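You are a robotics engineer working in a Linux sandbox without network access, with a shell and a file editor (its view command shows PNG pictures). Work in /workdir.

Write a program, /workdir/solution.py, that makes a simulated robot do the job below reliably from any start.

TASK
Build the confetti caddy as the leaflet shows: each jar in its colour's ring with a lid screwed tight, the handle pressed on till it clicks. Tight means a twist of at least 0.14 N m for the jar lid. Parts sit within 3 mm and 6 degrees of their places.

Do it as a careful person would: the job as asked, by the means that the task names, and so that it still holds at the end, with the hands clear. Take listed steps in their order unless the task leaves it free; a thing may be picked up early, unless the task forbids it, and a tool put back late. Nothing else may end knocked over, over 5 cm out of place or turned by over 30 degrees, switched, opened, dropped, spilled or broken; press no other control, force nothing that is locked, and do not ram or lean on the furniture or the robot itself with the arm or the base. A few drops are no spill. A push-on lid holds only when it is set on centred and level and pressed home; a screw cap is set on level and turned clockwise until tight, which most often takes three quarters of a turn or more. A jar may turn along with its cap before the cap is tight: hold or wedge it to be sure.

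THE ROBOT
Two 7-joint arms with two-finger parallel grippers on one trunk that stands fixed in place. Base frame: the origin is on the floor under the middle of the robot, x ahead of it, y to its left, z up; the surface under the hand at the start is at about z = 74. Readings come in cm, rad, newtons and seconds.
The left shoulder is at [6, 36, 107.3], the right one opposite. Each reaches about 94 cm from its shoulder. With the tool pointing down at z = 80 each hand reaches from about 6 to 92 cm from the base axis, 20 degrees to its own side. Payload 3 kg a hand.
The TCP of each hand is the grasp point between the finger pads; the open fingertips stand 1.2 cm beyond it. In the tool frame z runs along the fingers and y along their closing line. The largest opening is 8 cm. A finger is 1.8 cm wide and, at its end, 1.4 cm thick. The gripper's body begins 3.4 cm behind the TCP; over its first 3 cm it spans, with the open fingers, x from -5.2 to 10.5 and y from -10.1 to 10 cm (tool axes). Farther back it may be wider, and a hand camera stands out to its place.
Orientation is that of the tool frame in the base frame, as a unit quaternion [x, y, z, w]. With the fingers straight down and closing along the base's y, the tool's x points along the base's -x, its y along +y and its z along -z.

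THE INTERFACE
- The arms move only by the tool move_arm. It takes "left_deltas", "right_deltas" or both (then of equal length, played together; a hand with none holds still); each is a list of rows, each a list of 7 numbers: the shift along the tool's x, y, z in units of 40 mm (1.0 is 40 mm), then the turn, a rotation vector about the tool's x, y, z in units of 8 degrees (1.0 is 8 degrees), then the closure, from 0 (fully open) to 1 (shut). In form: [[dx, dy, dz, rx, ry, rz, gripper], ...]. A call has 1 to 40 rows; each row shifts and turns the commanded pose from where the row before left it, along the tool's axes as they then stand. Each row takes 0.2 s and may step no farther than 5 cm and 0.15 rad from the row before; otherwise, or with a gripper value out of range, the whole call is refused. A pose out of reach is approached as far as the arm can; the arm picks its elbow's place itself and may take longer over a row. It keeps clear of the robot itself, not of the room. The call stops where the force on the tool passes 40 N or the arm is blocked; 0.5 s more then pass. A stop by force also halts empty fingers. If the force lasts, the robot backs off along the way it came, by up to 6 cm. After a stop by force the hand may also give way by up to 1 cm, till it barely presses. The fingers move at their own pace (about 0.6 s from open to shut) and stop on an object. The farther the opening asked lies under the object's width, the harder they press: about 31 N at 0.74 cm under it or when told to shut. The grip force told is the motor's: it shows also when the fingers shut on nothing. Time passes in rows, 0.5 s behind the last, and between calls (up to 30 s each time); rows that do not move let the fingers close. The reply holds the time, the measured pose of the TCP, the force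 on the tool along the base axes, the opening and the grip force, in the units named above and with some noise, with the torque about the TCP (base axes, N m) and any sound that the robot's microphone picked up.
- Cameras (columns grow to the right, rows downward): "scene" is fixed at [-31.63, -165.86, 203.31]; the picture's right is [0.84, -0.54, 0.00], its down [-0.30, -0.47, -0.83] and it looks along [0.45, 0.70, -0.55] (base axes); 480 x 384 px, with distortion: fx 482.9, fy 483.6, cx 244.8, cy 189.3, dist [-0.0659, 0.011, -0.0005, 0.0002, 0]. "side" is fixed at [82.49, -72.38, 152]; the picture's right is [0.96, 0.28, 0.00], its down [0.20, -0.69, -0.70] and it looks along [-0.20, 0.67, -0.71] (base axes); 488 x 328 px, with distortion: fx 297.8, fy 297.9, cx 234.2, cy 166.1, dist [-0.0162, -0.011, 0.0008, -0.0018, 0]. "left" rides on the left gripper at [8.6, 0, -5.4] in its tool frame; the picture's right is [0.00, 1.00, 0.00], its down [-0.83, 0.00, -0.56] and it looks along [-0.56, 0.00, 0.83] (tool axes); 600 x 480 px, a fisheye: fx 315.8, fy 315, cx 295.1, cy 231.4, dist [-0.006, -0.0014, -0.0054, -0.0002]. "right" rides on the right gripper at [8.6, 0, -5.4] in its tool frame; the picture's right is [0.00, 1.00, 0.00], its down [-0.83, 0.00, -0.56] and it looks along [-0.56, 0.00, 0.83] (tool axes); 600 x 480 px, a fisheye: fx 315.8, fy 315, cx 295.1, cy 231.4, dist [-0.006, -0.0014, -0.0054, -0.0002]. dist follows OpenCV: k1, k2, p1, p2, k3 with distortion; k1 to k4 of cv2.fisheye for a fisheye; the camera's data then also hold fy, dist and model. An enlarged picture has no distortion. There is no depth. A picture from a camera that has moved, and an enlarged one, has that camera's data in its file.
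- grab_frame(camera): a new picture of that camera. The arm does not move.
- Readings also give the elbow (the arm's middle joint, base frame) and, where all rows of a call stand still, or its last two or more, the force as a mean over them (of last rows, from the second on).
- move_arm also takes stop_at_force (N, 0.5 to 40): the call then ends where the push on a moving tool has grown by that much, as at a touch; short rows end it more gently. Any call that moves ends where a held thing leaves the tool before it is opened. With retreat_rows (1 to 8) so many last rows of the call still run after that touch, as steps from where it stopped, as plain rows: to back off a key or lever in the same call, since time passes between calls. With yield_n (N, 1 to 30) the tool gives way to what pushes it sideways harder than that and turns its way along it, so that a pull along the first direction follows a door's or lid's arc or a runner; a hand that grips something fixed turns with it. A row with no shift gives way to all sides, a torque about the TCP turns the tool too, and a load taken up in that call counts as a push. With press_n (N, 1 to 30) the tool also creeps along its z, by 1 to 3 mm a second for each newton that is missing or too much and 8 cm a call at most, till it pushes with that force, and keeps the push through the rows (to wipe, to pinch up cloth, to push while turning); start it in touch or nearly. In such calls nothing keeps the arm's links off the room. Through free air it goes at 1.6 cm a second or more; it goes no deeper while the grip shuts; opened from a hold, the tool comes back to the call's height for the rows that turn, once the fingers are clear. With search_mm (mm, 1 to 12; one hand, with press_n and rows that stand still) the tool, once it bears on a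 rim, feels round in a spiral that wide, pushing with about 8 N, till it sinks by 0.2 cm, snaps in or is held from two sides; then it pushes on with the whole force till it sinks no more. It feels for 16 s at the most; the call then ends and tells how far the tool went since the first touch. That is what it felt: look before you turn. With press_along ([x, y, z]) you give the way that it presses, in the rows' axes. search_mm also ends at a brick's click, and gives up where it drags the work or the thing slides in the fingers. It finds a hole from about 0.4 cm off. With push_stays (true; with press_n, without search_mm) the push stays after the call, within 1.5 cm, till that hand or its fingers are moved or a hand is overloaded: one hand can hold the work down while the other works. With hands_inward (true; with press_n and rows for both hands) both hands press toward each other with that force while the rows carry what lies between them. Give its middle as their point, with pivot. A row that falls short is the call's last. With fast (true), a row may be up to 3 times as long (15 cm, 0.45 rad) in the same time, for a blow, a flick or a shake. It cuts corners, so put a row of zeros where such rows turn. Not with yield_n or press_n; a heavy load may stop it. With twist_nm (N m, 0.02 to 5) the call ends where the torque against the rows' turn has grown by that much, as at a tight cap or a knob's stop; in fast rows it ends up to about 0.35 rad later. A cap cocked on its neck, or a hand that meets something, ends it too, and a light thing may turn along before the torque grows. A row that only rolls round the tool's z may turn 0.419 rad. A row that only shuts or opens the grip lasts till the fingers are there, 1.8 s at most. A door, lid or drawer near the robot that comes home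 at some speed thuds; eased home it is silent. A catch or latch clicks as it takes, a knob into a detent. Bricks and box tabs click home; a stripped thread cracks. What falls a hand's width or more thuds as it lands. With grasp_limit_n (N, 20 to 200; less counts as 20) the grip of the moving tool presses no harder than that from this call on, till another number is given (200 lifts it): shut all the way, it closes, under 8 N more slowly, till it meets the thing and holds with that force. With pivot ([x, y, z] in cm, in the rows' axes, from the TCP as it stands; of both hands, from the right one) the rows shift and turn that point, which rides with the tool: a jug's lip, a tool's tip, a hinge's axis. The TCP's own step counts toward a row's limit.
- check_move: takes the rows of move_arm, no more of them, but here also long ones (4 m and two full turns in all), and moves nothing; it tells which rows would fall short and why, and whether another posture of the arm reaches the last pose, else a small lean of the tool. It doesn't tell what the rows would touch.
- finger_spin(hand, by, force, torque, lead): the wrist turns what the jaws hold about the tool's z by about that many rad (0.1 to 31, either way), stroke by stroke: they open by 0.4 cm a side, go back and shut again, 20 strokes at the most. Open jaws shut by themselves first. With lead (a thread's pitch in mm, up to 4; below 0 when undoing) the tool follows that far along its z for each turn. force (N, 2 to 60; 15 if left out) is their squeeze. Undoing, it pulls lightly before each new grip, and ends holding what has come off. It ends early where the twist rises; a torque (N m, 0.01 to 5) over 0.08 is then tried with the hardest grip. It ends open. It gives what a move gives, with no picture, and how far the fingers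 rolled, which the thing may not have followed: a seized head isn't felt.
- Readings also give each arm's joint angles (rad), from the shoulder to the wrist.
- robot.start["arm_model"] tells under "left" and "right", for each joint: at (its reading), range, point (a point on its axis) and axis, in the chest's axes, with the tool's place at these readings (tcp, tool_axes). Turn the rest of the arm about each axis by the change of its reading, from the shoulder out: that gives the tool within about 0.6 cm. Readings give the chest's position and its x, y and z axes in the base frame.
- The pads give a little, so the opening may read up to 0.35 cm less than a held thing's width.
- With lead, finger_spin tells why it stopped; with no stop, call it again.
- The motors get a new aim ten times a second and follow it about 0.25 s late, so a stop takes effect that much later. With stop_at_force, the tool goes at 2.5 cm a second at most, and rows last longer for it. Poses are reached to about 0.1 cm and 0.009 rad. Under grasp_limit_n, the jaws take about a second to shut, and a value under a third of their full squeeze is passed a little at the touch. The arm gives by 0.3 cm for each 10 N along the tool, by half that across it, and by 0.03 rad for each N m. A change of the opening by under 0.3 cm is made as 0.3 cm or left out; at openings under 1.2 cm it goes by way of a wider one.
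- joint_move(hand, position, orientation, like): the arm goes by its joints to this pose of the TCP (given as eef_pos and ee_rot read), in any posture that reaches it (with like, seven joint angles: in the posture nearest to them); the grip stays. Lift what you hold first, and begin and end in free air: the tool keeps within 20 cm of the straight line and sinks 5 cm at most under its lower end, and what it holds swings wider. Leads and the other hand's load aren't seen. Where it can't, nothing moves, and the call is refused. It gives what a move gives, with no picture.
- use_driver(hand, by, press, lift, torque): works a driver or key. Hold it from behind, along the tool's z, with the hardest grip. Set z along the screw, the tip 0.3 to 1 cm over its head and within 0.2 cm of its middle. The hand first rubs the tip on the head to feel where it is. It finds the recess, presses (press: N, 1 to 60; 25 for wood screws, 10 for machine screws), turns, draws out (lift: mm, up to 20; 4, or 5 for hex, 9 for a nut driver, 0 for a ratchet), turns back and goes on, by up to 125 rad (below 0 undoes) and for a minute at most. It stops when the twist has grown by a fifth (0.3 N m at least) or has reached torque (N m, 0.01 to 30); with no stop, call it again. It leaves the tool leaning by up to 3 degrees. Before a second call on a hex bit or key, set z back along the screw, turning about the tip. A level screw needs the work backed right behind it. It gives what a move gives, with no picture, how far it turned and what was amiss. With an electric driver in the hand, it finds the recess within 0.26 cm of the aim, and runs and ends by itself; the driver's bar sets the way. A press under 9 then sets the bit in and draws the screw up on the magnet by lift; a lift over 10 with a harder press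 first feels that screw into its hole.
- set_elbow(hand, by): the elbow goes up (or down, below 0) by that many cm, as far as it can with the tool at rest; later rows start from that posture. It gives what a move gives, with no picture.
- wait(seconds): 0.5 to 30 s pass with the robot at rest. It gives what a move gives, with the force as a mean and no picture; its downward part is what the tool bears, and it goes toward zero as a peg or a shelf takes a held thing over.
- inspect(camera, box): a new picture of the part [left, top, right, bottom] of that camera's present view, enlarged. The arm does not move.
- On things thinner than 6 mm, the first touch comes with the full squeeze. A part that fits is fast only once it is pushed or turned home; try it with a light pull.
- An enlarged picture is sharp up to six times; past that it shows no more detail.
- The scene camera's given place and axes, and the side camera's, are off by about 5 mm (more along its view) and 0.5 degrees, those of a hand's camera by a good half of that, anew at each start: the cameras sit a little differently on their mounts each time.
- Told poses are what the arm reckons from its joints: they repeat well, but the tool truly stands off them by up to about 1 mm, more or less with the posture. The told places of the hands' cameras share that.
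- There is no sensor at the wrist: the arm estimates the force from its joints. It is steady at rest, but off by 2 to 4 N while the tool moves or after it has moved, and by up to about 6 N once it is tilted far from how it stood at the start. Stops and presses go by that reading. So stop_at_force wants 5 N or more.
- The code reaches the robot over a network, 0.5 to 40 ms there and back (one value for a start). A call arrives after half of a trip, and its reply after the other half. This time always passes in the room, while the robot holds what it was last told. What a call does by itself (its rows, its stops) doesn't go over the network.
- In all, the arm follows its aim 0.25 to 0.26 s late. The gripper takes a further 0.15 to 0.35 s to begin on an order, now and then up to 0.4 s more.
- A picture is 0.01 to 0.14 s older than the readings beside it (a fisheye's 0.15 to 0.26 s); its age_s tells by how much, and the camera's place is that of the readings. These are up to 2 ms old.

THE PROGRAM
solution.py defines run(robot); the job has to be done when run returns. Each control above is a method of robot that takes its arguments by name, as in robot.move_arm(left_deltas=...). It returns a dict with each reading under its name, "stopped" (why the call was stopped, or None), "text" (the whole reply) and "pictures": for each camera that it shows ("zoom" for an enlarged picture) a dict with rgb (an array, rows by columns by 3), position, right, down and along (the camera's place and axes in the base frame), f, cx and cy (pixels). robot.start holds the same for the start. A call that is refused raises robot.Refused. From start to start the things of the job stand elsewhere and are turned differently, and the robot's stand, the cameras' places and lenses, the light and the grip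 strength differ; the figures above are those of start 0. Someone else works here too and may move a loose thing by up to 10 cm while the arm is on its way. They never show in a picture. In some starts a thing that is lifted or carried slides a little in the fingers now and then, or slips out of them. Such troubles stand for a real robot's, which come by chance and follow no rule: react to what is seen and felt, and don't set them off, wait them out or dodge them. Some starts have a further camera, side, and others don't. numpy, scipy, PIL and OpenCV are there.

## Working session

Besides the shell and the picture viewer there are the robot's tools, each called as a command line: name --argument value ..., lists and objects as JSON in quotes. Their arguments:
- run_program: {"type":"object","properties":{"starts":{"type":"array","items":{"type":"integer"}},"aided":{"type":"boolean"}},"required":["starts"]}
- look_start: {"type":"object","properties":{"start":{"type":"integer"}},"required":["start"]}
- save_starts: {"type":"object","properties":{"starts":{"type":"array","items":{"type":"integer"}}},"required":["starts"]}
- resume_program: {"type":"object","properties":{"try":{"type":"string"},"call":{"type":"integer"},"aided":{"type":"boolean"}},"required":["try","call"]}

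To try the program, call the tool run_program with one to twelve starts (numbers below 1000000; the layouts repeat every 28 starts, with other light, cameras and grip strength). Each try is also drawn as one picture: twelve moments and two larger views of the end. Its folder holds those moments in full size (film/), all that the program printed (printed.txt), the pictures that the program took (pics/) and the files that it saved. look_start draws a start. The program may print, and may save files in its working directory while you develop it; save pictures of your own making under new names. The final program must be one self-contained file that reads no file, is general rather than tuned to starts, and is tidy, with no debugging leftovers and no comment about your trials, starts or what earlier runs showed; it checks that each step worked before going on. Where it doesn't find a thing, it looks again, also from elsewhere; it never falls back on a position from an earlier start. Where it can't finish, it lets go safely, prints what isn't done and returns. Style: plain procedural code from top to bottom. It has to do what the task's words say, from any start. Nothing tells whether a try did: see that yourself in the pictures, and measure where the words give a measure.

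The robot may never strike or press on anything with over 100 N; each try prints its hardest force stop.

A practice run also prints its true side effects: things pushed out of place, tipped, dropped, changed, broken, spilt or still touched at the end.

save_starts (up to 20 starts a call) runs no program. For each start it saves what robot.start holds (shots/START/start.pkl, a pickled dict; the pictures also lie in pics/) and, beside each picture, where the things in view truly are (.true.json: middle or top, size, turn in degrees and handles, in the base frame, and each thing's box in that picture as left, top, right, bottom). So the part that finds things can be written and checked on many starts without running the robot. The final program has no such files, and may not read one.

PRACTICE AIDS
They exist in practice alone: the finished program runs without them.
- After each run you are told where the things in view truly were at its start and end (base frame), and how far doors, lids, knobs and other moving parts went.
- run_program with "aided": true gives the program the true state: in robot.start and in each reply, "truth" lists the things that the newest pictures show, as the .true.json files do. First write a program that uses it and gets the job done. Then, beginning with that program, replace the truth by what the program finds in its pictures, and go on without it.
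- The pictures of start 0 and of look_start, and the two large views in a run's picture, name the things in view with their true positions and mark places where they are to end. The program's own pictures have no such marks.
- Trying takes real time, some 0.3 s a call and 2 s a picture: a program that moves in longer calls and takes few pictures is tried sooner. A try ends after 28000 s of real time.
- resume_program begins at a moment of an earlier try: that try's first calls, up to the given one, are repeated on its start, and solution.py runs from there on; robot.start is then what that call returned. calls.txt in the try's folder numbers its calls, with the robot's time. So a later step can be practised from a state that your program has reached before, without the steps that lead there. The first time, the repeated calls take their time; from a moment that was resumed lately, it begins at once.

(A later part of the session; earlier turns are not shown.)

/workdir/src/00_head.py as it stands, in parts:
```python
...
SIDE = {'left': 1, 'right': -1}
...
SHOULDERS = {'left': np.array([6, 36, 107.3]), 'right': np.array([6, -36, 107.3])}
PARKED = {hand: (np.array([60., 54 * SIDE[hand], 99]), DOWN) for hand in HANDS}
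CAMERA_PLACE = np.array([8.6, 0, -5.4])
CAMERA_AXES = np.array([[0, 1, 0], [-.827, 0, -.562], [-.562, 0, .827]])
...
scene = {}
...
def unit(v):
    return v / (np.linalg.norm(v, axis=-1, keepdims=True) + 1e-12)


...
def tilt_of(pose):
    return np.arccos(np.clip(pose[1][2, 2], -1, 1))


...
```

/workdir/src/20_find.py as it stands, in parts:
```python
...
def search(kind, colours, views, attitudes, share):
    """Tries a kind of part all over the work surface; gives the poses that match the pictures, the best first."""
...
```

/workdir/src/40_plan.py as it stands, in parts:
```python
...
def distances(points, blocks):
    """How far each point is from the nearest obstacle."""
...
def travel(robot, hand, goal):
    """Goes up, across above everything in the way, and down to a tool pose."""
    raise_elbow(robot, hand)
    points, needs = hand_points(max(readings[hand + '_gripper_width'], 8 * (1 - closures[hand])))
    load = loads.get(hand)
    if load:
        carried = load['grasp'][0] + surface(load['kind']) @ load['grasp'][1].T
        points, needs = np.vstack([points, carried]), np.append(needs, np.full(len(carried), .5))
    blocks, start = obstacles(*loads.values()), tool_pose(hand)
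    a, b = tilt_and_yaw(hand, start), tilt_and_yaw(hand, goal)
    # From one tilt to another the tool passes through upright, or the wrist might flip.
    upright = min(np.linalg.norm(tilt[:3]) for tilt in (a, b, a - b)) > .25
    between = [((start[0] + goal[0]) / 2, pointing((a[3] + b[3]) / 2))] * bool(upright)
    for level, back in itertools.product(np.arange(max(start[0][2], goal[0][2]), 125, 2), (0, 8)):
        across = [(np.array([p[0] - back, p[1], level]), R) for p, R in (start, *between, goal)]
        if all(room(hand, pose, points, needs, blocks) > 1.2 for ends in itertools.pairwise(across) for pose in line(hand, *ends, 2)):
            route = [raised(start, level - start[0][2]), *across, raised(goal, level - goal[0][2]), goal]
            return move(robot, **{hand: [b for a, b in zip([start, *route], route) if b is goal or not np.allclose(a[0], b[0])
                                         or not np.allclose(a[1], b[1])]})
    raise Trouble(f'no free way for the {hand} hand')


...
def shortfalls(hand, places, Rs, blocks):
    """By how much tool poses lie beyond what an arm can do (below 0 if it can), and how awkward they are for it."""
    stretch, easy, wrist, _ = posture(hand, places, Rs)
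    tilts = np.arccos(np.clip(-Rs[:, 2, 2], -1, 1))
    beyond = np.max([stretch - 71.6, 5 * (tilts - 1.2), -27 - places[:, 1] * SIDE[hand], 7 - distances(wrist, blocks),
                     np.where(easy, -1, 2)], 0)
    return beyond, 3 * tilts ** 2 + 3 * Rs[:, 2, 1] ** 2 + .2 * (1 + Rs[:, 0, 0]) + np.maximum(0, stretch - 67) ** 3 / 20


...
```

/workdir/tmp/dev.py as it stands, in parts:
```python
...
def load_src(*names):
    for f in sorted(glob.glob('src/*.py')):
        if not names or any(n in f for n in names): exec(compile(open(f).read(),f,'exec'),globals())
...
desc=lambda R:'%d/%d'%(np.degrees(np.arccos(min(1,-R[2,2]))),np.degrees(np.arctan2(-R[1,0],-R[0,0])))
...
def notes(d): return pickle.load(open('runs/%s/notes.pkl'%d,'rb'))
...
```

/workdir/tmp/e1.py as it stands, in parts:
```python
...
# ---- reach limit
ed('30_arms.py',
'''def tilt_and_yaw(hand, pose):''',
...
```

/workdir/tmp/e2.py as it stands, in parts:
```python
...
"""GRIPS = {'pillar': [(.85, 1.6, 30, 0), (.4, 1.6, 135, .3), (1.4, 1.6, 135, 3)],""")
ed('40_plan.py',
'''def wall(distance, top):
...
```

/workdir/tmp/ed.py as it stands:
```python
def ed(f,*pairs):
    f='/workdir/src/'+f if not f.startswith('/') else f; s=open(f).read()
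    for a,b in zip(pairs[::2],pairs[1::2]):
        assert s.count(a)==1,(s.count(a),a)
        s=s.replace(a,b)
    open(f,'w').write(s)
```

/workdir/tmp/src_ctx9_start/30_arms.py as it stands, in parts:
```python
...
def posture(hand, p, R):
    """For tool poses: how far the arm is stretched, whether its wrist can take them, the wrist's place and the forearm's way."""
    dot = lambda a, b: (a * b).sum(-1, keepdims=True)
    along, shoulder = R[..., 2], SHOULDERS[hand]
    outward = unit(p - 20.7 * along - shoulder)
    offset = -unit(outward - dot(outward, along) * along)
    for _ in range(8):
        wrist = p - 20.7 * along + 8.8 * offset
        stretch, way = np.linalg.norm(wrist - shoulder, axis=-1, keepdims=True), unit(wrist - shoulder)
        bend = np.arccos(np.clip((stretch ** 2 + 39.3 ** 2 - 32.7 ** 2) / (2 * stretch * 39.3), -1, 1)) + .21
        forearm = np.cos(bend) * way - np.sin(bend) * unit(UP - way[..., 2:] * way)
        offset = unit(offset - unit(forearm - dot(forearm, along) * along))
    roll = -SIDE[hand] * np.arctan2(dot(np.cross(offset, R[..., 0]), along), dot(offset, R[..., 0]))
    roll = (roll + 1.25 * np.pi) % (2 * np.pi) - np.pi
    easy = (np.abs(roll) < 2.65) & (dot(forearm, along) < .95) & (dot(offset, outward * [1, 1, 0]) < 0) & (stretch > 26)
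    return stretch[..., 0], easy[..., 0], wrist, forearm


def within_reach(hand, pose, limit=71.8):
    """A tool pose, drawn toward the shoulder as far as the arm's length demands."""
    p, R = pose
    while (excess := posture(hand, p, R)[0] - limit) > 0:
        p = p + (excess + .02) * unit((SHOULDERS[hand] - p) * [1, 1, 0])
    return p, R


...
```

```bash
cd /workdir && cp -r src tmp/src_ctx10_start; cat tmp/notes.py tmp/tr.py tmp/c1.py tmp/show.py; ls runs | tail -30
```

```text
import sys,pickle,numpy as np
from scipy.spatial.transform import Rotation
np.set_printoptions(precision=2,suppress=True,linewidth=200)
d=sys.argv[1]; lo,hi=(int(sys.argv[2]),int(sys.argv[3])) if len(sys.argv)>3 else (0,10**9); tags=sys.argv[4].split(',') if len(sys.argv)>4 else None
N=pickle.load(open('runs/%s/notes.pkl'%d,'rb'))
ang=lambda a,b: np.degrees(np.arccos(np.clip(a[:,2]@b[:,2],-1,1)))
desc=lambda R:'%d/%d'%(np.degrees(np.arccos(min(1,-R[2,2]))),np.degrees(np.arctan2(-R[1,0],-R[0,0])))
def tru(n,p):
    T=[np.array(c) for _,c,*_ in n.get('truth') or [] if c is not None]
    if not T: return ''
    c=min(T,key=lambda c:np.linalg.norm(c-p)); return ' err%s'%(p-c) if np.linalg.norm(p-c)<1.5 else ''
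for n in N:
    t=n['tag']
    if not lo<=n['call']<=hi or (tags and t not in tags) or (not tags and t=='move' and not n['stopped']): continue
    if t=='move': s='%s %s %s'%({h:(n['tools'][h][0]-n['ends'][h][0]).round(2).tolist() for h in n['ends']},{k:v for k,v in n['options'].items() if k!='press_along'},(n['stopped'] or '')[:90])
    elif t=='survey': s=str(n['scene']['base'][0])+' '+' '.join(p['name'][:6]+('*' if p['seat'] else '') for p in n['parts'])
    elif t=='way': w=n['way']; s='%s %s cost %.1f %s>%s to %s arc %d h%.1f'%(n['name'],w['hand'],w['cost'],desc(w['take']),desc(w['give']),w['stop'].get('name'),len(w['arc']),-w['grasp'][0]@w['grasp'][1][:,2])
    elif t in('refit','hold','mark','helper','caddy'): s='%s d%s %.1f° q%.2f seen%.2f pic%d%s'%(n['kind'],n['pose'][0]-n['before'][0],ang(n['pose'][1],n['before'][1]),n['quality'],n.get('seen',1),n['picture'],tru(n,n['pose'][0]))+(' %s'%np.array(n['all']) if 'all' in n else '')
    elif t=='neighbour': s='%s q%.2f'%(n['kind'],n['quality'])
    elif t in('touch','search'): s='%s left %.2f'%(n['name'],n['left'])
    elif t=='seated': s='%s d%s %.1f°%s'%(n['name'],n['pose'][0]-n['seat'][0],ang(n['pose'][1],n['seat'][1]),tru(n,n['seat'][0]))
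    else: s=' '.join('%s=%s'%(k,np.round(v,2) if isinstance(v,float) else str(v)[:300]) for k,v in n.items() if k not in('tag','time','call','picture','truth'))
    print(n['call'],'%ds'%n['time'],t,s)
# tr.py RUN name lo hi : truth of one thing beside the notes' poses
import sys,pickle,numpy as np
np.set_printoptions(precision=2,suppress=True,linewidth=200)
N=pickle.load(open('runs/%s/notes.pkl'%sys.argv[1],'rb')); name=sys.argv[2]; lo,hi=map(int,sys.argv[3:5])
for n in N:
    if lo<=n['call']<=hi and n['tag'] in('hold','refit','seated','mark','touch','survey'):
        T=[t for t in n['truth'] or [] if name in t[0]]
        poses=[n['pose']] if 'pose' in n and (name in n.get('kind','') or n['tag']=='mark') else [p['pose'] for p in n.get('parts',[]) if name in p['name']]
        for p,R in poses:
            T2=sorted(T,key=lambda t:np.linalg.norm(t[1]-p))[:1]
            print(n['call'],n['tag'],p,'axis',R[:,2],'tilt %.1f'%np.degrees(np.arccos(R[2,2].clip(-1,1))),[t[1:] for t in T2])
exec(open('tmp/dev.py').read()); load_src('00','10','20')
d=sys.argv[1]; N=notes(d); mounts.update([n for n in N if n['tag']=='survey'][0]['mounts']); ims=[]
for i in map(int,sys.argv[2:]):
    v=any_view(d,i,N)
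    for n in N:
        if n.get('picture')==i and n['tag']=='hold':
            ims+=[overlay(v,[(n['kind'],n[k])],size=460) for k in('before','pose')]
save('tmp/m.png',grid(ims,3))
# show.py run size picture ... : pictures with the fitted model of the notes that used them
exec(open('tmp/dev.py').read()); load_src('00','10','20')
d=sys.argv[1]; size=int(sys.argv[2]); N=notes(d); mounts.update([n for n in N if n['tag']=='survey'][0]['mounts']); ims=[]
for i in map(int,sys.argv[3:]):
    v=any_view(d,i,N)
    ims.append(overlay(v,[(n['kind'],n['pose']) for n in N if n.get('picture')==i and 'kind' in n and n['tag']!='neighbour'],size=size))
save('tmp/m.png',grid(ims,min(len(ims),max(1,1400//size))))
031_start11
031_start12
031_start2
031_start3
031_start5
031_start9
032_start1
032_start10
032_start12
032_start13
032_start14
032_start15
032_start16
032_start9
033_start1
033_start12
033_start15
033_start20
033_start22
033_start24
033_start3
033_start5
034_start17
034_start18
034_start19
034_start21
034_start23
034_start25
034_start26
034_start27
```

```bash
cd /workdir && python tmp/notes.py 034_start23 0 130 way,move,trouble 2>&1 | tail -40 | cut -c1-260
```

```text
80 129s move {'right': [0.0, 0.0, 0.0]} {} 
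81 133s move {'right': [-0.08, 0.02, -0.04]} {'stop_at_force': 20} 
83 139s move {'right': [0.12, -0.02, -0.06]} {} 
86 141s move {'right': [-0.06, 0.01, 0.05]} {} 
87 144s move {'right': [0.04, 0.02, 0.63]} {'stop_at_force': 7} stopped in row 11 (right hand): the force on the tool changed by as much as was asked; the
88 145s move {'right': [0.0, -0.01, 0.0]} {} 
89 146s move {'right': [-0.05, 0.04, -0.06]} {} 
90 146s way pillar left cost 0.4 7/-120>7/0 to pillar 3 arc 7 h1.1
91 152s move {'right': [-0.19, -0.03, -0.02]} {} 
92 153s move {'left': [0.0, 0.0, 0.0]} {} 
93 159s move {'left': [0.01, -0.02, 0.02]} {} 
96 161s move {'left': [-0.01, -0.0, -0.03]} {} 
98 162s move {'left': [0.01, -0.04, -0.02]} {} 
99 164s move {'left': [0.03, 0.0, 0.03]} {'stop_at_force': 7} 
100 165s move {'left': [-0.01, 0.0, 0.01]} {} 
101 169s move {'left': [-0.05, 0.05, 0.01]} {'stop_at_force': 20} 
103 175s move {'left': [0.08, 0.0, -0.1]} {} 
106 177s move {'left': [0.05, 0.02, -0.03]} {} 
107 180s move {'left': [0.0, -0.05, 0.57]} {'stop_at_force': 7} stopped in row 13 (left hand): the force on the tool changed by as much as was asked; the 
108 181s move {'left': [0.0, 0.0, -0.01]} {} 
109 182s move {'left': [-0.02, 0.03, 0.01]} {} 
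110 182s way pillar left cost 1.5 22/105>22/-14 to pillar 4 arc 8 h1.1
111 184s move {'left': [0.0, -0.01, -0.01]} {} 
112 190s move {'left': [-5.93, -7.13, 0.03]} {} 
112 190s trouble text=the left arm did not get to its aim: it fell short
113 191s move {'left': [0.0, 0.01, 0.0]} {} 
114 193s move {'left': [0.4, 0.03, -12.9]} {} 
115 194s move {'right': [-0.02, -0.1, 0.01]} {} 
116 195s move {'right': [-0.01, 0.0, 0.03]} {} 
118 197s move {'left': [-26.82, -29.55, -10.93]} {} 
118 197s trouble text=the left arm did not get to its aim: it fell short
119 198s move {'left': [0.0, -0.01, 0.01]} {} 
120 199s move {'left': [0.6, -0.04, -11.13]} {} 
121 200s move {'right': [0.0, -0.01, 0.0]} {} 
122 201s move {'right': [0.01, 0.05, 0.0]} {} 
124 208s move {'left': [-0.03, -0.04, -0.11]} {} 
125 209s move {'left': [0.0, 0.0, 0.01]} {} 
126 210s move {'right': [-0.03, -0.02, 0.0]} {} 
127 212s move {'right': [-0.01, 0.0, 0.01]} {} 
129 216s move {'left': [-0.1, -0.01, 0.1], 'right': [0.0, -0.07, -0.01]} {} 
```

```bash
cd /workdir && python - <<'E'
exec(open('tmp/dev.py').read()); load_src('00','10','20','30','40')
import re
N=notes('034_start23')
for n in N:
    if n['tag']=='move' and 108<=n['call']<=124:
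        t=n['text']; 
        print(n['call'],{h:(n['ends'][h][0].round(1),desc(n['ends'][h][1]),n['tools'][h][0].round(1)) for h in n['ends']}, re.search('left_joint angles: (.*)',t)[1], '|', t[t.find('chest axes'):][80:400].replace('\n',' '))
s=[n for n in N if n['tag']=='survey'][0]
print(s['scene']['base'][0], s['scene']['mat'][0]); 
for p in s['parts']: print(p['name'],p['pose'][0].round(1),round(np.degrees(tilt_of(p['pose']))))
E
cat shots/23/pics/000_scene.true.json | head -c 300; python - <<'E'
import pickle
s=pickle.load(open('/workdir/shots/0/start.pkl','rb'))
import pprint; pprint.pprint(s['arm_model']['left'])
E
```

```text
108 {'left': (array([ 54.3, -20.1,  79.3]), '7/0', array([ 54.3, -20.1,  79.3]))} [1.121, 0.953, -0.312, 1.412, 0.227, 0.735, 0.789] | 
109 {'left': (array([ 54.3, -20.1,  85.3]), '7/0', array([ 54.2, -20.1,  85.3]))} [1.134, 0.843, -0.33, 1.443, 0.201, 0.813, 0.794] | 
111 {'left': (array([ 54.2, -20.1,  85.3]), '7/0', array([ 54.2, -20.1,  85.3]))} [1.134, 0.843, -0.33, 1.443, 0.201, 0.813, 0.794] | 
112 {'left': (array([39. , 31.6, 85.5]), '22/105', array([33.1, 24.5, 85.5]))} [0.293, -0.225, 0.243, 3.032, 1.342, 0.283, 0.826] | 
113 {'left': (array([33.1, 24.5, 85.5]), '19/89', array([33.1, 24.5, 85.5]))} [0.295, -0.225, 0.243, 3.032, 1.34, 0.283, 0.826] | 
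114 {'left': (array([ 32.6,  24.5, 100. ]), '19/89', array([33. , 24.5, 87.1]))} [-0.627, -0.785, 1.251, 3.033, 1.576, 0.93, 0.827] | 
115 {'right': (array([ 59.8, -54. ,  99. ]), '0/0', array([ 59.8, -54.1,  99. ]))} [-0.628, -0.784, 1.25, 3.032, 1.574, 0.929, 0.826] | 
116 {'right': (array([ 59.8, -54.1, 104. ]), '0/0', array([ 59.8, -54.1, 104. ]))} [-0.627, -0.784, 1.25, 3.032, 1.574, 0.929, 0.826] | 
118 {'left': (array([60., 54., 99.]), '0/0', array([33.2, 24.4, 88.1]))} [-0.649, -0.92, 1.265, 3.033, 1.574, 1.063, 0.855] | 
119 {'left': (array([33.2, 24.4, 88.1]), '19/89', array([33.2, 24.4, 88.1]))} [-0.649, -0.92, 1.265, 3.033, 1.574, 1.063, 0.855] | 
120 {'left': (array([ 32.7,  24.4, 100. ]), '19/89', array([33.3, 24.4, 88.9]))} [-0.668, -1.033, 1.278, 3.033, 1.578, 1.176, 0.876] | 
121 {'right': (array([ 59.8, -54.1, 104. ]), '0/0', array([ 59.8, -54.1, 104. ]))} [-0.667, -1.035, 1.276, 3.033, 1.578, 1.176, 0.878] | 
122 {'right': (array([ 59.8, -54.1, 109. ]), '0/0', array([ 59.8, -54. , 109. ]))} [-0.667, -1.035, 1.276, 3.033, 1.578, 1.176, 0.878] | 
124 {'left': (array([60., 54., 99.]), '0/0', array([60. , 54. , 98.9]))} [-2.306, -0.426, 1.906, 2.073, 0.487, 0.977, -0.654] | 
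[58.85  -9.426 76.651] [55.363 -8.946 74.8  ]
plate [64.3 20.  76.7] 0
scoop [43.5 22.5 80.1] 0
pen [43.6 28.5 80.5] 0
pink jar [ 63.8 -43.4  79.2] 0
blue jar [ 40.3 -27.   79.2] 0
green jar [ 57.4 -36.6  79.2] 0
gold jar [ 59.4 -30.4  79.2] 0
silver jar [ 68.6 -50.4  79.2] 0
white jar [ 69.5 -40.7  79.2] 0
lid [ 43.6 -46.8  75.5] 0
lid [ 43.6 -38.6  75.5] 1
lid [ 49.  -36.5  75.5] 1
lid [ 50.3 -26.   75.5] 0
lid [ 50.2 -49.9  75.5] 0
lid [ 37.9 -41.3  75.3] 18
handle [44.5 16.2 76.2] 86
pillar [50.9 28.8 77.6] 0
pillar [50.9 23.6 77.6] 0
pillar [50.9 18.4 77.5] 0
pillar [39.  31.5 77.3] 0
{"time_s": 0.0, "things": [{"name": "wooden pillar", "centre": [50.9, 28.8, 77.5], "size": [1.6, 1.6, 4.8], "yaw": -90.0, "tilt": 0, "foot_top_z": [75.1, 79.9], "box": [193, 131, 198, 142]}, {"name": "wooden pillar", "centre": [50.9, 23.6, 77.5], "size": [1.6, 1.6, 4.8], "yaw": -90.0, "tilt": 0, "fo{'at': [0.01955, -0.26878, 0.01693, 2.3452, 0.00541, 1.06465, 0.03229],
 'axis': [[0.0, 0.0, -1.0],
          [0.0195, 0.9998, 0.0],
          [0.2655, -0.0052, -0.9641],
          [0.0358, 0.9994, 0.0045],
          [-0.8744, 0.0291, 0.4844],
          [0.0331, 0.9995, -0.0003],
          [-0.0005, 0.0003, 1.0]],
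 'point': [[6.0, 36.0, 0.0],
           [6.0, 36.0, 0.0],
           [-2.39, 36.16, 30.47],
           [5.56, 35.87, 32.66],
           [43.13, 34.58, 21.27],
           [43.13, 34.58, 21.27],
           [51.93, 34.28, 10.58]],
 'range': [[-2.86234, 2.86234],
           [-1.72788, 1.72788],
           [-2.86234, 2.86234],
           [0.10472, 3.03687],
           [-2.86234, 2.86234],
           [-0.57596, 3.12414],
           [-3.64774, 2.07694]],
 'slides': [False, False, False, False, False, False, False],
 'tcp': [51.93, 34.28, 0.58],
 'tool_axes': [[-1.0, 0.0009, -0.0005],
               [0.0009, 1.0, -0.0003],
               [0.0005, -0.0003, -1.0]]}
```

```bash
cd /workdir && cat > tmp/near.py <<'E'
exec(open('tmp/dev.py').read()); load_src('00','10','20','30','40')
import re
rows=[]
for d in sorted(glob.glob('runs/03[1-4]_start*/')):
    try: N=pickle.load(open(d+'notes.pkl','rb'))
    except Exception as e: continue
    for n in N:
        if n['tag']=='move':
            for h in n['tools']:
                q=np.array(eval(re.search(h+'_joint angles: (.*)',n['text'])[1]))
                st,easy,w,f=posture(h,*n['tools'][h])
                real=np.sqrt(32.7**2+39.3**2-2*32.7*39.3*np.cos(np.pi-q[3]+.467))
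                rows.append((d[5:-1],n['call'],h,float(st),real,bool(easy),q,n['tools'][h],np.linalg.norm(n['tools'][h][0]-n['ends'][h][0]),n['stopped']))
rows.sort(key=lambda r:r[4])
seen={}
for r in rows:
    k=(r[0],r[2],round(r[4]))
    if k in seen or r[4]>33: continue
    seen[k]=1
    print(r[0],r[1],r[2],'model %.1f real %.1f'%r[3:5],r[5],r[6].round(2),r[7][0].round(1),desc(r[7][1]),'%.1f'%r[8])
E
python tmp/near.py | head -50
```

```text
034_start23 114 left model 19.6 real 21.4 False [-0.63 -0.78  1.25  3.03  1.58  0.93  0.83] [33.  24.5 87.1] 19/89 12.9
034_start23 155 left model 25.4 real 22.5 False [-1.94  0.38  1.81  3.    0.07  0.18  1.64] [38.9 31.6 85.5] 22/105 0.1
034_start23 160 left model 27.9 real 23.6 True [-1.46  0.4   1.33  2.96  0.15  0.04  1.52] [39.  31.6 81.4] 22/105 0.0
034_start23 161 left model 30.0 real 24.7 True [-1.16  0.47  1.03  2.93  0.17 -0.08  1.47] [39.  31.6 78.3] 22/105 0.0
031_start11 30 left model 25.3 real 25.4 False [ 0.08 -0.58 -0.07  2.91 -0.06  0.8   0.05] [38.  35.6 96.9] 0/0 0.1
032_start10 30 right model 25.3 real 25.4 False [-0.   -0.57 -0.13  2.91 -0.09  0.8  -0.05] [ 37.9 -39.6  96.9] 0/0 0.2
031_start10 30 right model 25.4 real 25.4 False [ 0.   -0.57 -0.13  2.91 -0.09  0.8  -0.04] [ 38.  -39.5  96.9] 0/0 0.1
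032_start14 31 left model 25.4 real 25.5 False [ 0.04 -0.57 -0.03  2.91 -0.03  0.8   0.04] [38.  35.4 96.8] 0/0 0.2
032_start10 803 right model 25.5 real 25.5 False [-0.04 -0.57 -0.08  2.91 -0.06  0.8  -0.06] [ 38.  -39.6  97. ] 0/0 0.0
033_start22 126 right model 25.5 real 25.5 False [ 0.03 -0.57 -0.16  2.91 -0.11  0.8  -0.03] [ 38.  -39.5  96.9] 0/0 0.1
033_start24 79 right model 25.4 real 25.5 False [ 0.26 -0.59 -0.25  2.91 -0.19  0.82  0.18] [ 38.  -34.7  97. ] 0/0 0.1
033_start3 720 left model 25.5 real 25.5 False [ 0.   -0.57 -0.09  2.91 -0.06  0.81 -0.03] [37.9 38.5 96.9] 0/0 0.1
031_start10 920 right model 25.4 real 25.6 False [ 0.11 -0.58 -0.26  2.9  -0.2   0.81  0.03] [ 38.  -39.7  97. ] 0/0 0.1
031_start11 747 left model 25.5 real 25.6 False [-0.11 -0.57  0.15  2.9   0.11  0.81 -0.06] [38.  35.4 97. ] 0/0 0.1
032_start1 705 right model 25.5 real 25.6 False [ 0.3  -0.58 -0.22  2.9  -0.16  0.81  0.23] [ 37.9 -32.4  97. ] 0/0 0.1
033_start22 30 left model 25.6 real 25.6 False [-0.11 -0.56 -0.03  2.9  -0.02  0.79 -0.13] [38.  40.6 96.9] 0/0 0.1
033_start3 672 right model 25.3 real 25.6 False [ 0.33 -0.61 -0.36  2.9  -0.27  0.83  0.22] [ 38.  -35.4  97. ] 0/0 0.1
031_start10 30 left model 25.6 real 25.7 False [-0.21 -0.56  0.07  2.9   0.06  0.8  -0.19] [38.  40.6 97. ] 0/0 0.1
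032_start10 733 left model 25.6 real 25.7 False [-0.03 -0.56 -0.12  2.9  -0.09  0.8  -0.07] [38.  40.5 96.8] 0/0 0.2
032_start12 506 right model 25.6 real 25.7 False [ 0.25 -0.57 -0.15  2.9  -0.11  0.8   0.19] [ 38.1 -32.2  97. ] 0/0 0.1
032_start14 688 left model 25.6 real 25.7 False [-0.12 -0.58  0.16  2.9   0.12  0.82 -0.06] [38.  35.3 97.1] 0/0 0.1
034_start25 30 left model 25.6 real 25.7 False [-0.09 -0.56 -0.06  2.9  -0.04  0.8  -0.11] [38.  40.5 96.9] 0/0 0.1
034_start25 30 right model 25.6 real 25.7 False [ 0.08 -0.58 -0.22  2.9  -0.17  0.81  0.  ] [ 38.  -39.6  97. ] 0/0 0.1
032_start1 871 left model 25.6 real 25.7 False [-0.02 -0.57 -0.17  2.9  -0.13  0.8  -0.07] [38.  41.5 97. ] 0/0 0.1
032_start13 30 right model 25.7 real 25.8 False [ 0.32 -0.56 -0.14  2.9  -0.11  0.8   0.27] [ 37.8 -29.6  96.9] 0/0 0.2
032_start16 30 left model 25.8 real 25.8 False [ 0.2  -0.56 -0.03  2.9  -0.02  0.79  0.19] [38.  30.4 96.9] 0/0 0.1
034_start23 30 left model 25.8 real 25.8 False [ 0.12 -0.56  0.05  2.9   0.04  0.81  0.13] [37.8 30.8 97. ] 0/0 0.3
033_start12 723 right model 25.6 real 25.8 False [ 0.44 -0.6  -0.37  2.9  -0.28  0.83  0.32] [ 38.  -32.4  97. ] 0/0 0.1
033_start12 740 left model 25.9 real 25.9 False [-0.22 -0.56  0.06  2.9   0.04  0.8  -0.2 ] [38.  41.5 97. ] 0/0 0.1
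031_start3 31 right model 25.8 real 25.9 False [ 0.42 -0.57 -0.26  2.89 -0.19  0.81  0.33] [ 37.8 -29.7  96.9] 0/0 0.3
032_start12 521 left model 25.8 real 25.9 False [ 0.02 -0.56 -0.22  2.89 -0.17  0.8  -0.05] [38.  41.7 97. ] 0/0 0.1
034_start21 559 right model 25.9 real 25.9 False [ 0.17 -0.55  0.03  2.89  0.02  0.79  0.18] [ 38.  -29.6  97. ] 0/0 0.0
034_start18 1028 left model 26.1 real 26.2 True [ 0.37 -0.55 -0.16  2.89 -0.12  0.8   0.33] [37.9 28.4 97. ] 0/0 0.1
032_start14 31 right model 26.2 real 26.3 True [-0.1  -0.54 -0.18  2.88 -0.13  0.78 -0.16] [ 38.  -44.5  96.8] 0/0 0.2
034_start21 600 left model 26.3 real 26.3 True [ 0.2  -0.53  0.06  2.88  0.04  0.79  0.22] [37.9 27.6 96.9] 0/0 0.1
034_start18 805 right model 26.4 real 26.4 True [ 0.35 -0.54 -0.11  2.88 -0.07  0.8   0.31] [ 37.9 -27.5  97. ] 0/0 0.1
032_start13 145 left model 26.4 real 26.4 True [ 0.33 -0.53 -0.08  2.88 -0.06  0.79  0.3 ] [37.9 27.4 96.9] 0/0 0.1
032_start13 149 left model 26.4 real 26.5 True [ 0.33 -0.53 -0.08  2.88 -0.06  0.79  0.3 ] [38.  27.4 96.9] 0/0 0.0
033_start3 260 right model 26.0 real 26.5 True [ 0.64 -0.6  -0.49  2.88 -0.37  0.84  0.48] [ 38.1 -29.4  97. ] 0/0 0.1
033_start3 654 left model 26.4 real 26.5 True [ 0.08 -0.54  0.2   2.88  0.13  0.8   0.16] [38.  27.5 97. ] 0/0 0.0
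034_start18 370 right model 26.5 real 26.5 True [ 0.3  -0.53 -0.04  2.88 -0.03  0.79  0.28] [ 38.  -27.4  97. ] 0/0 0.1
034_start21 229 left model 26.3 real 26.5 True [ 0.02 -0.55  0.26  2.88  0.19  0.81  0.12] [37.9 27.6 97. ] 0/0 0.1
031_start11 30 right model 26.5 real 26.5 True [-0.17 -0.53 -0.1   2.88 -0.08  0.8  -0.2 ] [ 38.  -44.5  97. ] 0/0 0.1
031_start3 134 left model 26.5 real 26.6 True [ 0.   -0.55  0.29  2.87  0.2   0.81  0.11] [38.  27.5 97. ] 0/0 0.1
031_start3 210 right model 26.5 real 26.6 True [ 0.18 -0.52  0.03  2.87  0.01  0.79  0.2 ] [ 38.6 -29.3  96.8] 0/0 0.2
033_start24 32 left model 26.6 real 26.6 True [-0.27 -0.52 -0.02  2.87 -0.01  0.78 -0.28] [38.  45.4 96.9] 0/0 0.1
034_start18 495 left model 26.3 real 26.6 True [ 0.61 -0.58 -0.42  2.87 -0.3   0.83  0.46] [37.9 28.4 97. ] 0/0 0.1
032_start16 579 right model 26.7 real 26.7 True [ 0.35 -0.52 -0.08  2.87 -0.05  0.79  0.31] [ 38.  -26.7  97. ] 0/0 0.1
034_start23 21 right model 26.8 real 26.7 False [ 0.25 -0.23  0.33  2.87  0.25  0.06  0.  ] [ 43.7 -15.   95. ] 25/19 0.1
034_start23 129 left model 25.7 real 26.8 False [-2.3   0.72  2.39  2.87 -0.6   0.93  0.61] [37.9 30.6 97.1] 0/0 0.1Traceback (most recent call last):
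  File "/workdir/tmp/near.py", line 20, in <module>
    print(r[0],r[1],r[2],'model %.1f real %.1f'%r[3:5],r[5],r[6].round(2),r[7][0].round(1),desc(r[7][1]),'%.1f'%r[8])
    ~~~~~^^^^^^^^^^^^^^^^^^^^^^^^^^^^^^^^^^^^^^^^^^^^^^^^^^^^^^^^^^^^^^^^^^^^^^^^^^^^^^^^^^^^^^^^^^^^^^^^^^^^^^^^^^^^
BrokenPipeError: [Errno 32] Broken pipe
```

```bash
cd /workdir && python - <<'E'
exec(open('tmp/ed.py').read())
ed('30_arms.py','''    """A tool pose, drawn toward the shoulder as far as the arm's length demands."""
    p, R = pose
    while (excess := posture(hand, p, R)[0] - limit) > 0:
        p = p + (excess + .02) * unit((SHOULDERS[hand] - p) * [1, 1, 0])
    return p, R''','''    """A tool pose, shifted toward the shoulder or away from it as far as the arm's length demands."""
    p, R = pose
    while excess := (stretch := posture(hand, p, R)[0]) - np.clip(stretch, FOLDED, limit):
        p = p + (excess + .02 * np.sign(excess)) * unit((SHOULDERS[hand] - p) * [1, 1, 0])
    return p, R''',
''' & (dot(offset, outward * [1, 1, 0]) < 0) & (stretch > 26)''',''' & (dot(offset, outward * [1, 1, 0]) < 0)''')
ed('00_head.py','''CAMERA_PLACE =''','''FOLDED = 22.5
CAMERA_PLACE =''')
ed('40_plan.py','''    beyond = np.max([stretch - 71.6, 5 * (tilts - 1.2), -27 - places[:, 1] * SIDE[hand], 7 - distances(wrist, blocks),
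                     np.where(easy, -1, 2)], 0)
    return beyond, 3 * tilts ** 2 + 3 * Rs[:, 2, 1] ** 2 + .2 * (1 + Rs[:, 0, 0]) + np.maximum(0, stretch - 67) ** 3 / 20''',
'''    cramped = FOLDED + .5 - np.linalg.norm((wrist - SHOULDERS[hand])[:, :2], axis=1)
    beyond = np.max([stretch - 71.6, cramped, 5 * (tilts - 1.2), -27 - places[:, 1] * SIDE[hand], 7 - distances(wrist, blocks),
                     np.where(easy, -1, 2)], 0)
    strain = np.maximum(0, np.maximum(stretch - 67, cramped + 4)) ** 3 / 20
    return beyond, 3 * tilts ** 2 + 3 * Rs[:, 2, 1] ** 2 + .2 * (1 + Rs[:, 0, 0]) + strain''',
'''    for level, back in itertools.product(np.arange(max(start[0][2], goal[0][2]), 125, 2), (0, 8)):
        across = [(np.array([p[0] - back, p[1], level]), R) for p, R in (start, *between, goal)]
''','''    # A way is given by its height and by how far ahead it may pass; low and direct ways are tried first.
    ways = itertools.product(np.arange(max(start[0][2], goal[0][2]), 125, 2), scene['base'][0][0] + np.array([60, 3, -5, -13]))
    for level, ahead in sorted(ways, key=lambda way: way[0] + .3 * sum(max(p[0] - way[1], 0) for p, _ in (start, goal))):
        across = [(np.array([min(p[0], ahead), p[1], level]), R) for p, R in (start, *between, goal)]
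''')
E
python tmp/notes.py 034_start25 100 440 way,touch,search,trouble,hold,mark,seated,drop,done 2>&1 | cut -c1-200
```

```text
100 170s hold pillar d[-0.    0.03  0.01] 0.3° q0.83 seen0.70 pic47 err[0.06 0.01 0.  ] [0.72 0.83 0.85 0.81 0.83 0.76]
101 170s mark pin hole d[-0.07  0.   -0.  ] 0.0° q0.98 seen1.00 pic48
103 175s touch pillar 3 left 0.07
106 177s seated pillar 3 d[0.01 0.05 0.07] 0.0° err[ 0.11 -0.04 -0.04]
106 177s done name=pillar 3 text=
106 177s way pillar left cost 14.2 0/179>0/0 to None arc 1 h0.4
117 198s hold pillar d[ 0.02  0.04 -0.03] 0.3° q0.61 seen0.61 pic53 err[-0.04  0.05 -0.05] [0.45 0.61 0.56 0.57 0.57 0.55]
120 206s hold pillar d[-0.02  0.05 -0.  ] 0.3° q0.69 seen0.63 pic54 err[ 0.07 -0.02  0.  ] [0.56 0.69 0.59 0.64 0.61 0.64]
122 210s touch None left -0.01
125 213s way pillar left cost 7.4 22/0>67/-149 to pillar 4 arc 2 h0.5
136 226s hold pillar d[-0.54  0.02  0.53] 14.9° q0.77 seen0.61 pic59 err[-0.42  0.01  0.51] [0.47 0.49 0.6  0.77 0.67 0.64]
139 238s hold pillar d[0. 0. 0.] 0.0° q0.66 seen0.57 pic60 err[-0.54 -0.33  0.36] [0.66 0.66 0.69 0.78 0.73 0.7 ]
140 238s mark pin hole d[-0.03 -0.03  0.  ] 0.0° q0.79 seen0.62 pic61
142 241s touch pillar 4 left 1.49
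145 250s search pillar 4 left 1.38
148 270s search pillar 4 left 1.37
151 278s search pillar 4 left 1.32
154 286s search pillar 4 left 1.30
154 286s trouble text=the pillar did not go home
158 290s hold pillar d[0.02 0.04 0.03] 0.3° q0.67 seen0.57 pic62 err[-0.41 -0.41  0.41] [0.53 0.67 0.66 0.84 0.78 0.81]
189 324s way handle left cost 3.1 15/1>3/0 to None arc 2 h0.0
202 373s hold handle d[ 0.07  0.01 -0.04] 0.6° q1.03 seen0.53 pic78 [1.   0.99 1.03 0.96 0.94 0.99]
205 379s hold handle d[0. 0. 0.] 0.0° q1.00 seen0.55 pic79 [1.   1.03 0.98 0.98 0.99 1.03]
207 383s touch None left -0.03
210 385s way pillar right cost 13.4 0/45>0/0 to None arc 1 h0.4
223 411s hold pillar d[ 0.08 -0.04  0.05] 0.3° q0.70 seen0.63 pic84 err[-0.03 -0.07  0.07] [0.38 0.7  0.62 0.66 0.69 0.68]
225 415s hold pillar d[0.01 0.05 0.01] 0.2° q0.85 seen0.63 pic85 err[-0.09 -0.01  0.12] [0.71 0.85 0.83 0.77 0.77 0.66]
227 419s touch None left 0.08
230 421s way pillar right cost 7.6 22/0>67/150 to pillar 4 arc 4 h0.5
241 434s hold pillar d[ 0.01 -0.02 -0.  ] 0.2° q0.65 seen0.63 pic90 err[-0.05  0.03 -0.05] [0.63 0.65 0.66 0.74 0.69 0.68]
244 444s hold pillar d[-0.69  0.4   0.15] 25.7° q0.70 seen0.63 pic91 err[-0.64  0.45  0.18] [0.39 0.44 0.52 0.69 0.7  0.56]
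245 444s mark pin hole d[-0.24 -0.24  0.  ] 0.0° q0.00 seen0.00 pic92
248 449s touch pillar 4 left 1.91
251 469s search pillar 4 left 1.59
254 489s search pillar 4 left 1.60
257 510s search pillar 4 left 1.55
260 530s search pillar 4 left 1.52
260 530s trouble text=the pillar did not go home
264 533s hold pillar d[-0.02  0.   -0.01] 0.1° q0.62 seen0.54 pic93 err[-0.79  0.37 -0.2 ] [0.62 0.62 0.73 0.78 0.66 0.73]
296 570s way pillar right cost 7.6 20/-19>67/150 to pillar 4 arc 4 h0.5
309 620s hold pillar d[ 0.   -0.01 -0.02] 0.2° q0.53 seen0.59 pic109 err[-0.07  0.08  0.03] [0.52 0.53 0.45 0.69 0.56 0.65]
313 632s hold pillar d[ 0.34 -0.2  -0.48] 11.4° q0.71 seen0.63 pic110 err[ 0.39 -0.19 -0.49] [0.37 0.42 0.52 0.63 0.71 0.6 ]
314 632s mark pin hole d[-0.04 -0.    0.  ] 0.0° q0.26 seen1.00 pic111
316 637s touch pillar 4 left 0.40
319 641s search pillar 4 left 0.40
322 646s search pillar 4 left 0.39
325 650s search pillar 4 left 0.35
327 653s search pillar 4 left 0.34
330 655s trouble text=the pillar did not stay where it was put
357 682s way pillar left cost 25.3 38/91>2/0 to None arc 3 h0.2
364 724s trouble text=the pillar is not where it was
393 751s way pillar left cost 24.2 36/-72>0/-89 to None arc 3 h0.2
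396 791s trouble text=the left arm did not get to its aim: stopped in row 24 (left hand): the force on the tool passed its limit at 58 N (the reading
424 816s way pillar left cost 25.4 38/88>1/0 to None arc 3 h0.2
429 857s trouble text=the pillar is not where it was
```

```bash
cd /workdir && python tmp/c1.py 034_start25 59 91 110 && python tmp/tr.py 034_start25 pillar 120 330
```

```text
120 hold [ 52.97 -11.52  78.1 ] axis [-1.   -0.   -0.01] tilt 90.3 [([52.9, -11.5, 78.1], 90.0, 90)]
125 refit [ 53.   -11.59  75.62] axis [-1.  0.  0.] tilt 90.0 [([52.9, -11.5, 75.6], 89.0, 90)]
129 refit [ 53.   -11.62  75.62] axis [-1.    0.01  0.  ] tilt 90.0 [([52.9, -11.5, 75.6], 89.0, 90)]
131 refit [ 53.   -11.62  75.64] axis [-1.    0.01  0.  ] tilt 90.0 [([52.9, -11.5, 75.6], 89.0, 90)]
136 hold [ 52.48 -11.59  82.21] axis [-0.97 -0.01 -0.26] tilt 104.9 [([52.9, -11.6, 81.7], 89.0, 90)]
139 hold [59.36 11.17 81.36] axis [-0.01  0.    1.  ] tilt 0.3 [([59.9, 11.5, 81.0], -120.0, 15)]
140 mark [59.46 11.19 76.58] axis [0. 0. 1.] tilt 0.0 [([59.8, 11.5, 81.0], -120.0, 15)]
158 hold [53.59  7.09 80.81] axis [0.04 0.02 1.  ] tilt 2.5 [([54.0, 7.5, 80.4], -115.0, 13)]
189 refit [68.62 -9.3  78.01] axis [-0.  0.  1.] tilt 0.0 [([68.4, -9.3, 78.1], 40.0, 0)]
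189 refit [ 59.62 -10.17  78.01] axis [-0.  0.  1.] tilt 0.0 [([59.5, -10.2, 78.1], 75.0, 0)]
189 refit [68.55 10.34 78.03] axis [-0.  0.  1.] tilt 0.0 [([68.5, 10.3, 78.1], -87.0, 0)]
189 survey [68.57 -9.24 78.01] axis [0. 0. 1.] tilt 0.0 [([68.4, -9.3, 78.1], 40.0, 0)]
189 survey [ 59.58 -10.15  78.01] axis [0. 0. 1.] tilt 0.0 [([59.5, -10.2, 78.1], 75.0, 0)]
189 survey [68.55 10.36 78.01] axis [0. 0. 1.] tilt 0.0 [([68.5, 10.3, 78.1], -87.0, 0)]
189 survey [52.43  5.82 75.73] axis [ 0.7   0.72 -0.  ] tilt 90.0 [([52.3, 5.7, 75.6], -45.0, 90)]
216 refit [52.25  5.65 75.62] axis [-0.7  -0.72  0.  ] tilt 90.0 [([52.3, 5.7, 75.6], -45.0, 90)]
218 refit [52.27  5.65 75.63] axis [-0.7  -0.72 -0.  ] tilt 90.0 [([52.3, 5.7, 75.6], -45.0, 90)]
223 hold [52.27  5.63 81.67] axis [-0.69 -0.72  0.  ] tilt 89.9 [([52.3, 5.7, 81.6], -44.0, 90)]
225 hold [48.61 16.49 78.12] axis [-1. -0.  0.] tilt 89.9 [([48.7, 16.5, 78.0], -90.0, 90)]
230 refit [48.72 16.66 75.62] axis [-1.    0.01  0.  ] tilt 90.0 [([48.6, 16.7, 75.6], -91.0, 90)]
234 refit [48.59 16.68 75.61] axis [-1.    0.01  0.  ] tilt 90.0 [([48.6, 16.7, 75.6], -91.0, 90)]
236 refit [48.62 16.68 75.6 ] axis [-1.    0.01  0.  ] tilt 90.0 [([48.6, 16.7, 75.6], -91.0, 90)]
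241 hold [48.65 16.63 81.55] axis [-1.    0.01  0.  ] tilt 89.9 [([48.7, 16.6, 81.6], -90.0, 90)]
244 hold [58.86 11.65 81.58] axis [ 0.39 -0.19  0.9 ] tilt 25.7 [([59.5, 11.2, 81.4], -6.0, 0)]
245 mark [59.28 11.05 76.64] axis [0. 0. 1.] tilt 0.0 [([59.5, 11.2, 81.4], -6.0, 0)]
264 hold [51.61 15.37 79.7 ] axis [ 0.06 -0.01  1.  ] tilt 3.8 [([52.4, 15.0, 79.9], 5.0, 22)]
296 refit [68.59 -9.36 78.06] axis [-0.  0.  1.] tilt 0.0 [([68.4, -9.3, 78.1], 40.0, 0)]
296 refit [ 59.63 -10.22  78.06] axis [-0. -0.  1.] tilt 0.0 [([59.5, -10.2, 78.1], 75.0, 0)]
296 refit [68.57 10.3  78.06] axis [-0.  0.  1.] tilt 0.0 [([68.5, 10.3, 78.1], -88.0, 0)]
296 survey [68.58 -9.33 78.06] axis [0. 0. 1.] tilt 0.0 [([68.4, -9.3, 78.1], 40.0, 0)]
296 survey [ 59.58 -10.24  78.06] axis [0. 0. 1.] tilt 0.0 [([59.5, -10.2, 78.1], 75.0, 0)]
296 survey [68.57 10.27 78.06] axis [0. 0. 1.] tilt 0.0 [([68.5, 10.3, 78.1], -88.0, 0)]
296 survey [50.55 15.73 75.65] axis [-0.94  0.33  0.04] tilt 88.0 [([50.4, 15.8, 75.6], 70.0, 90)]
302 refit [50.36 15.86 75.61] axis [-0.94  0.33 -0.  ] tilt 90.0 [([50.4, 15.8, 75.6], 70.0, 90)]
304 refit [50.38 15.87 75.63] axis [-0.94  0.33  0.  ] tilt 90.0 [([50.4, 15.8, 75.6], 70.0, 90)]
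309 hold [50.43 15.88 81.63] axis [-0.94  0.33  0.  ] tilt 89.9 [([50.5, 15.8, 81.6], 70.0, 90)]
313 hold [59.89 10.91 80.91] axis [-0.15  0.13  0.98] tilt 11.5 [([59.5, 11.1, 81.4], -177.0, 0)]
314 mark [59.5  11.27 76.62] axis [0. 0. 1.] tilt 0.0 [([59.5, 11.1, 81.4], -177.0, 0)]
330 refit [59.9  10.79 78.47] axis [0. 0. 1.] tilt 0.0 [([60.4, 10.2, 77.4], -133.0, 90)]
```

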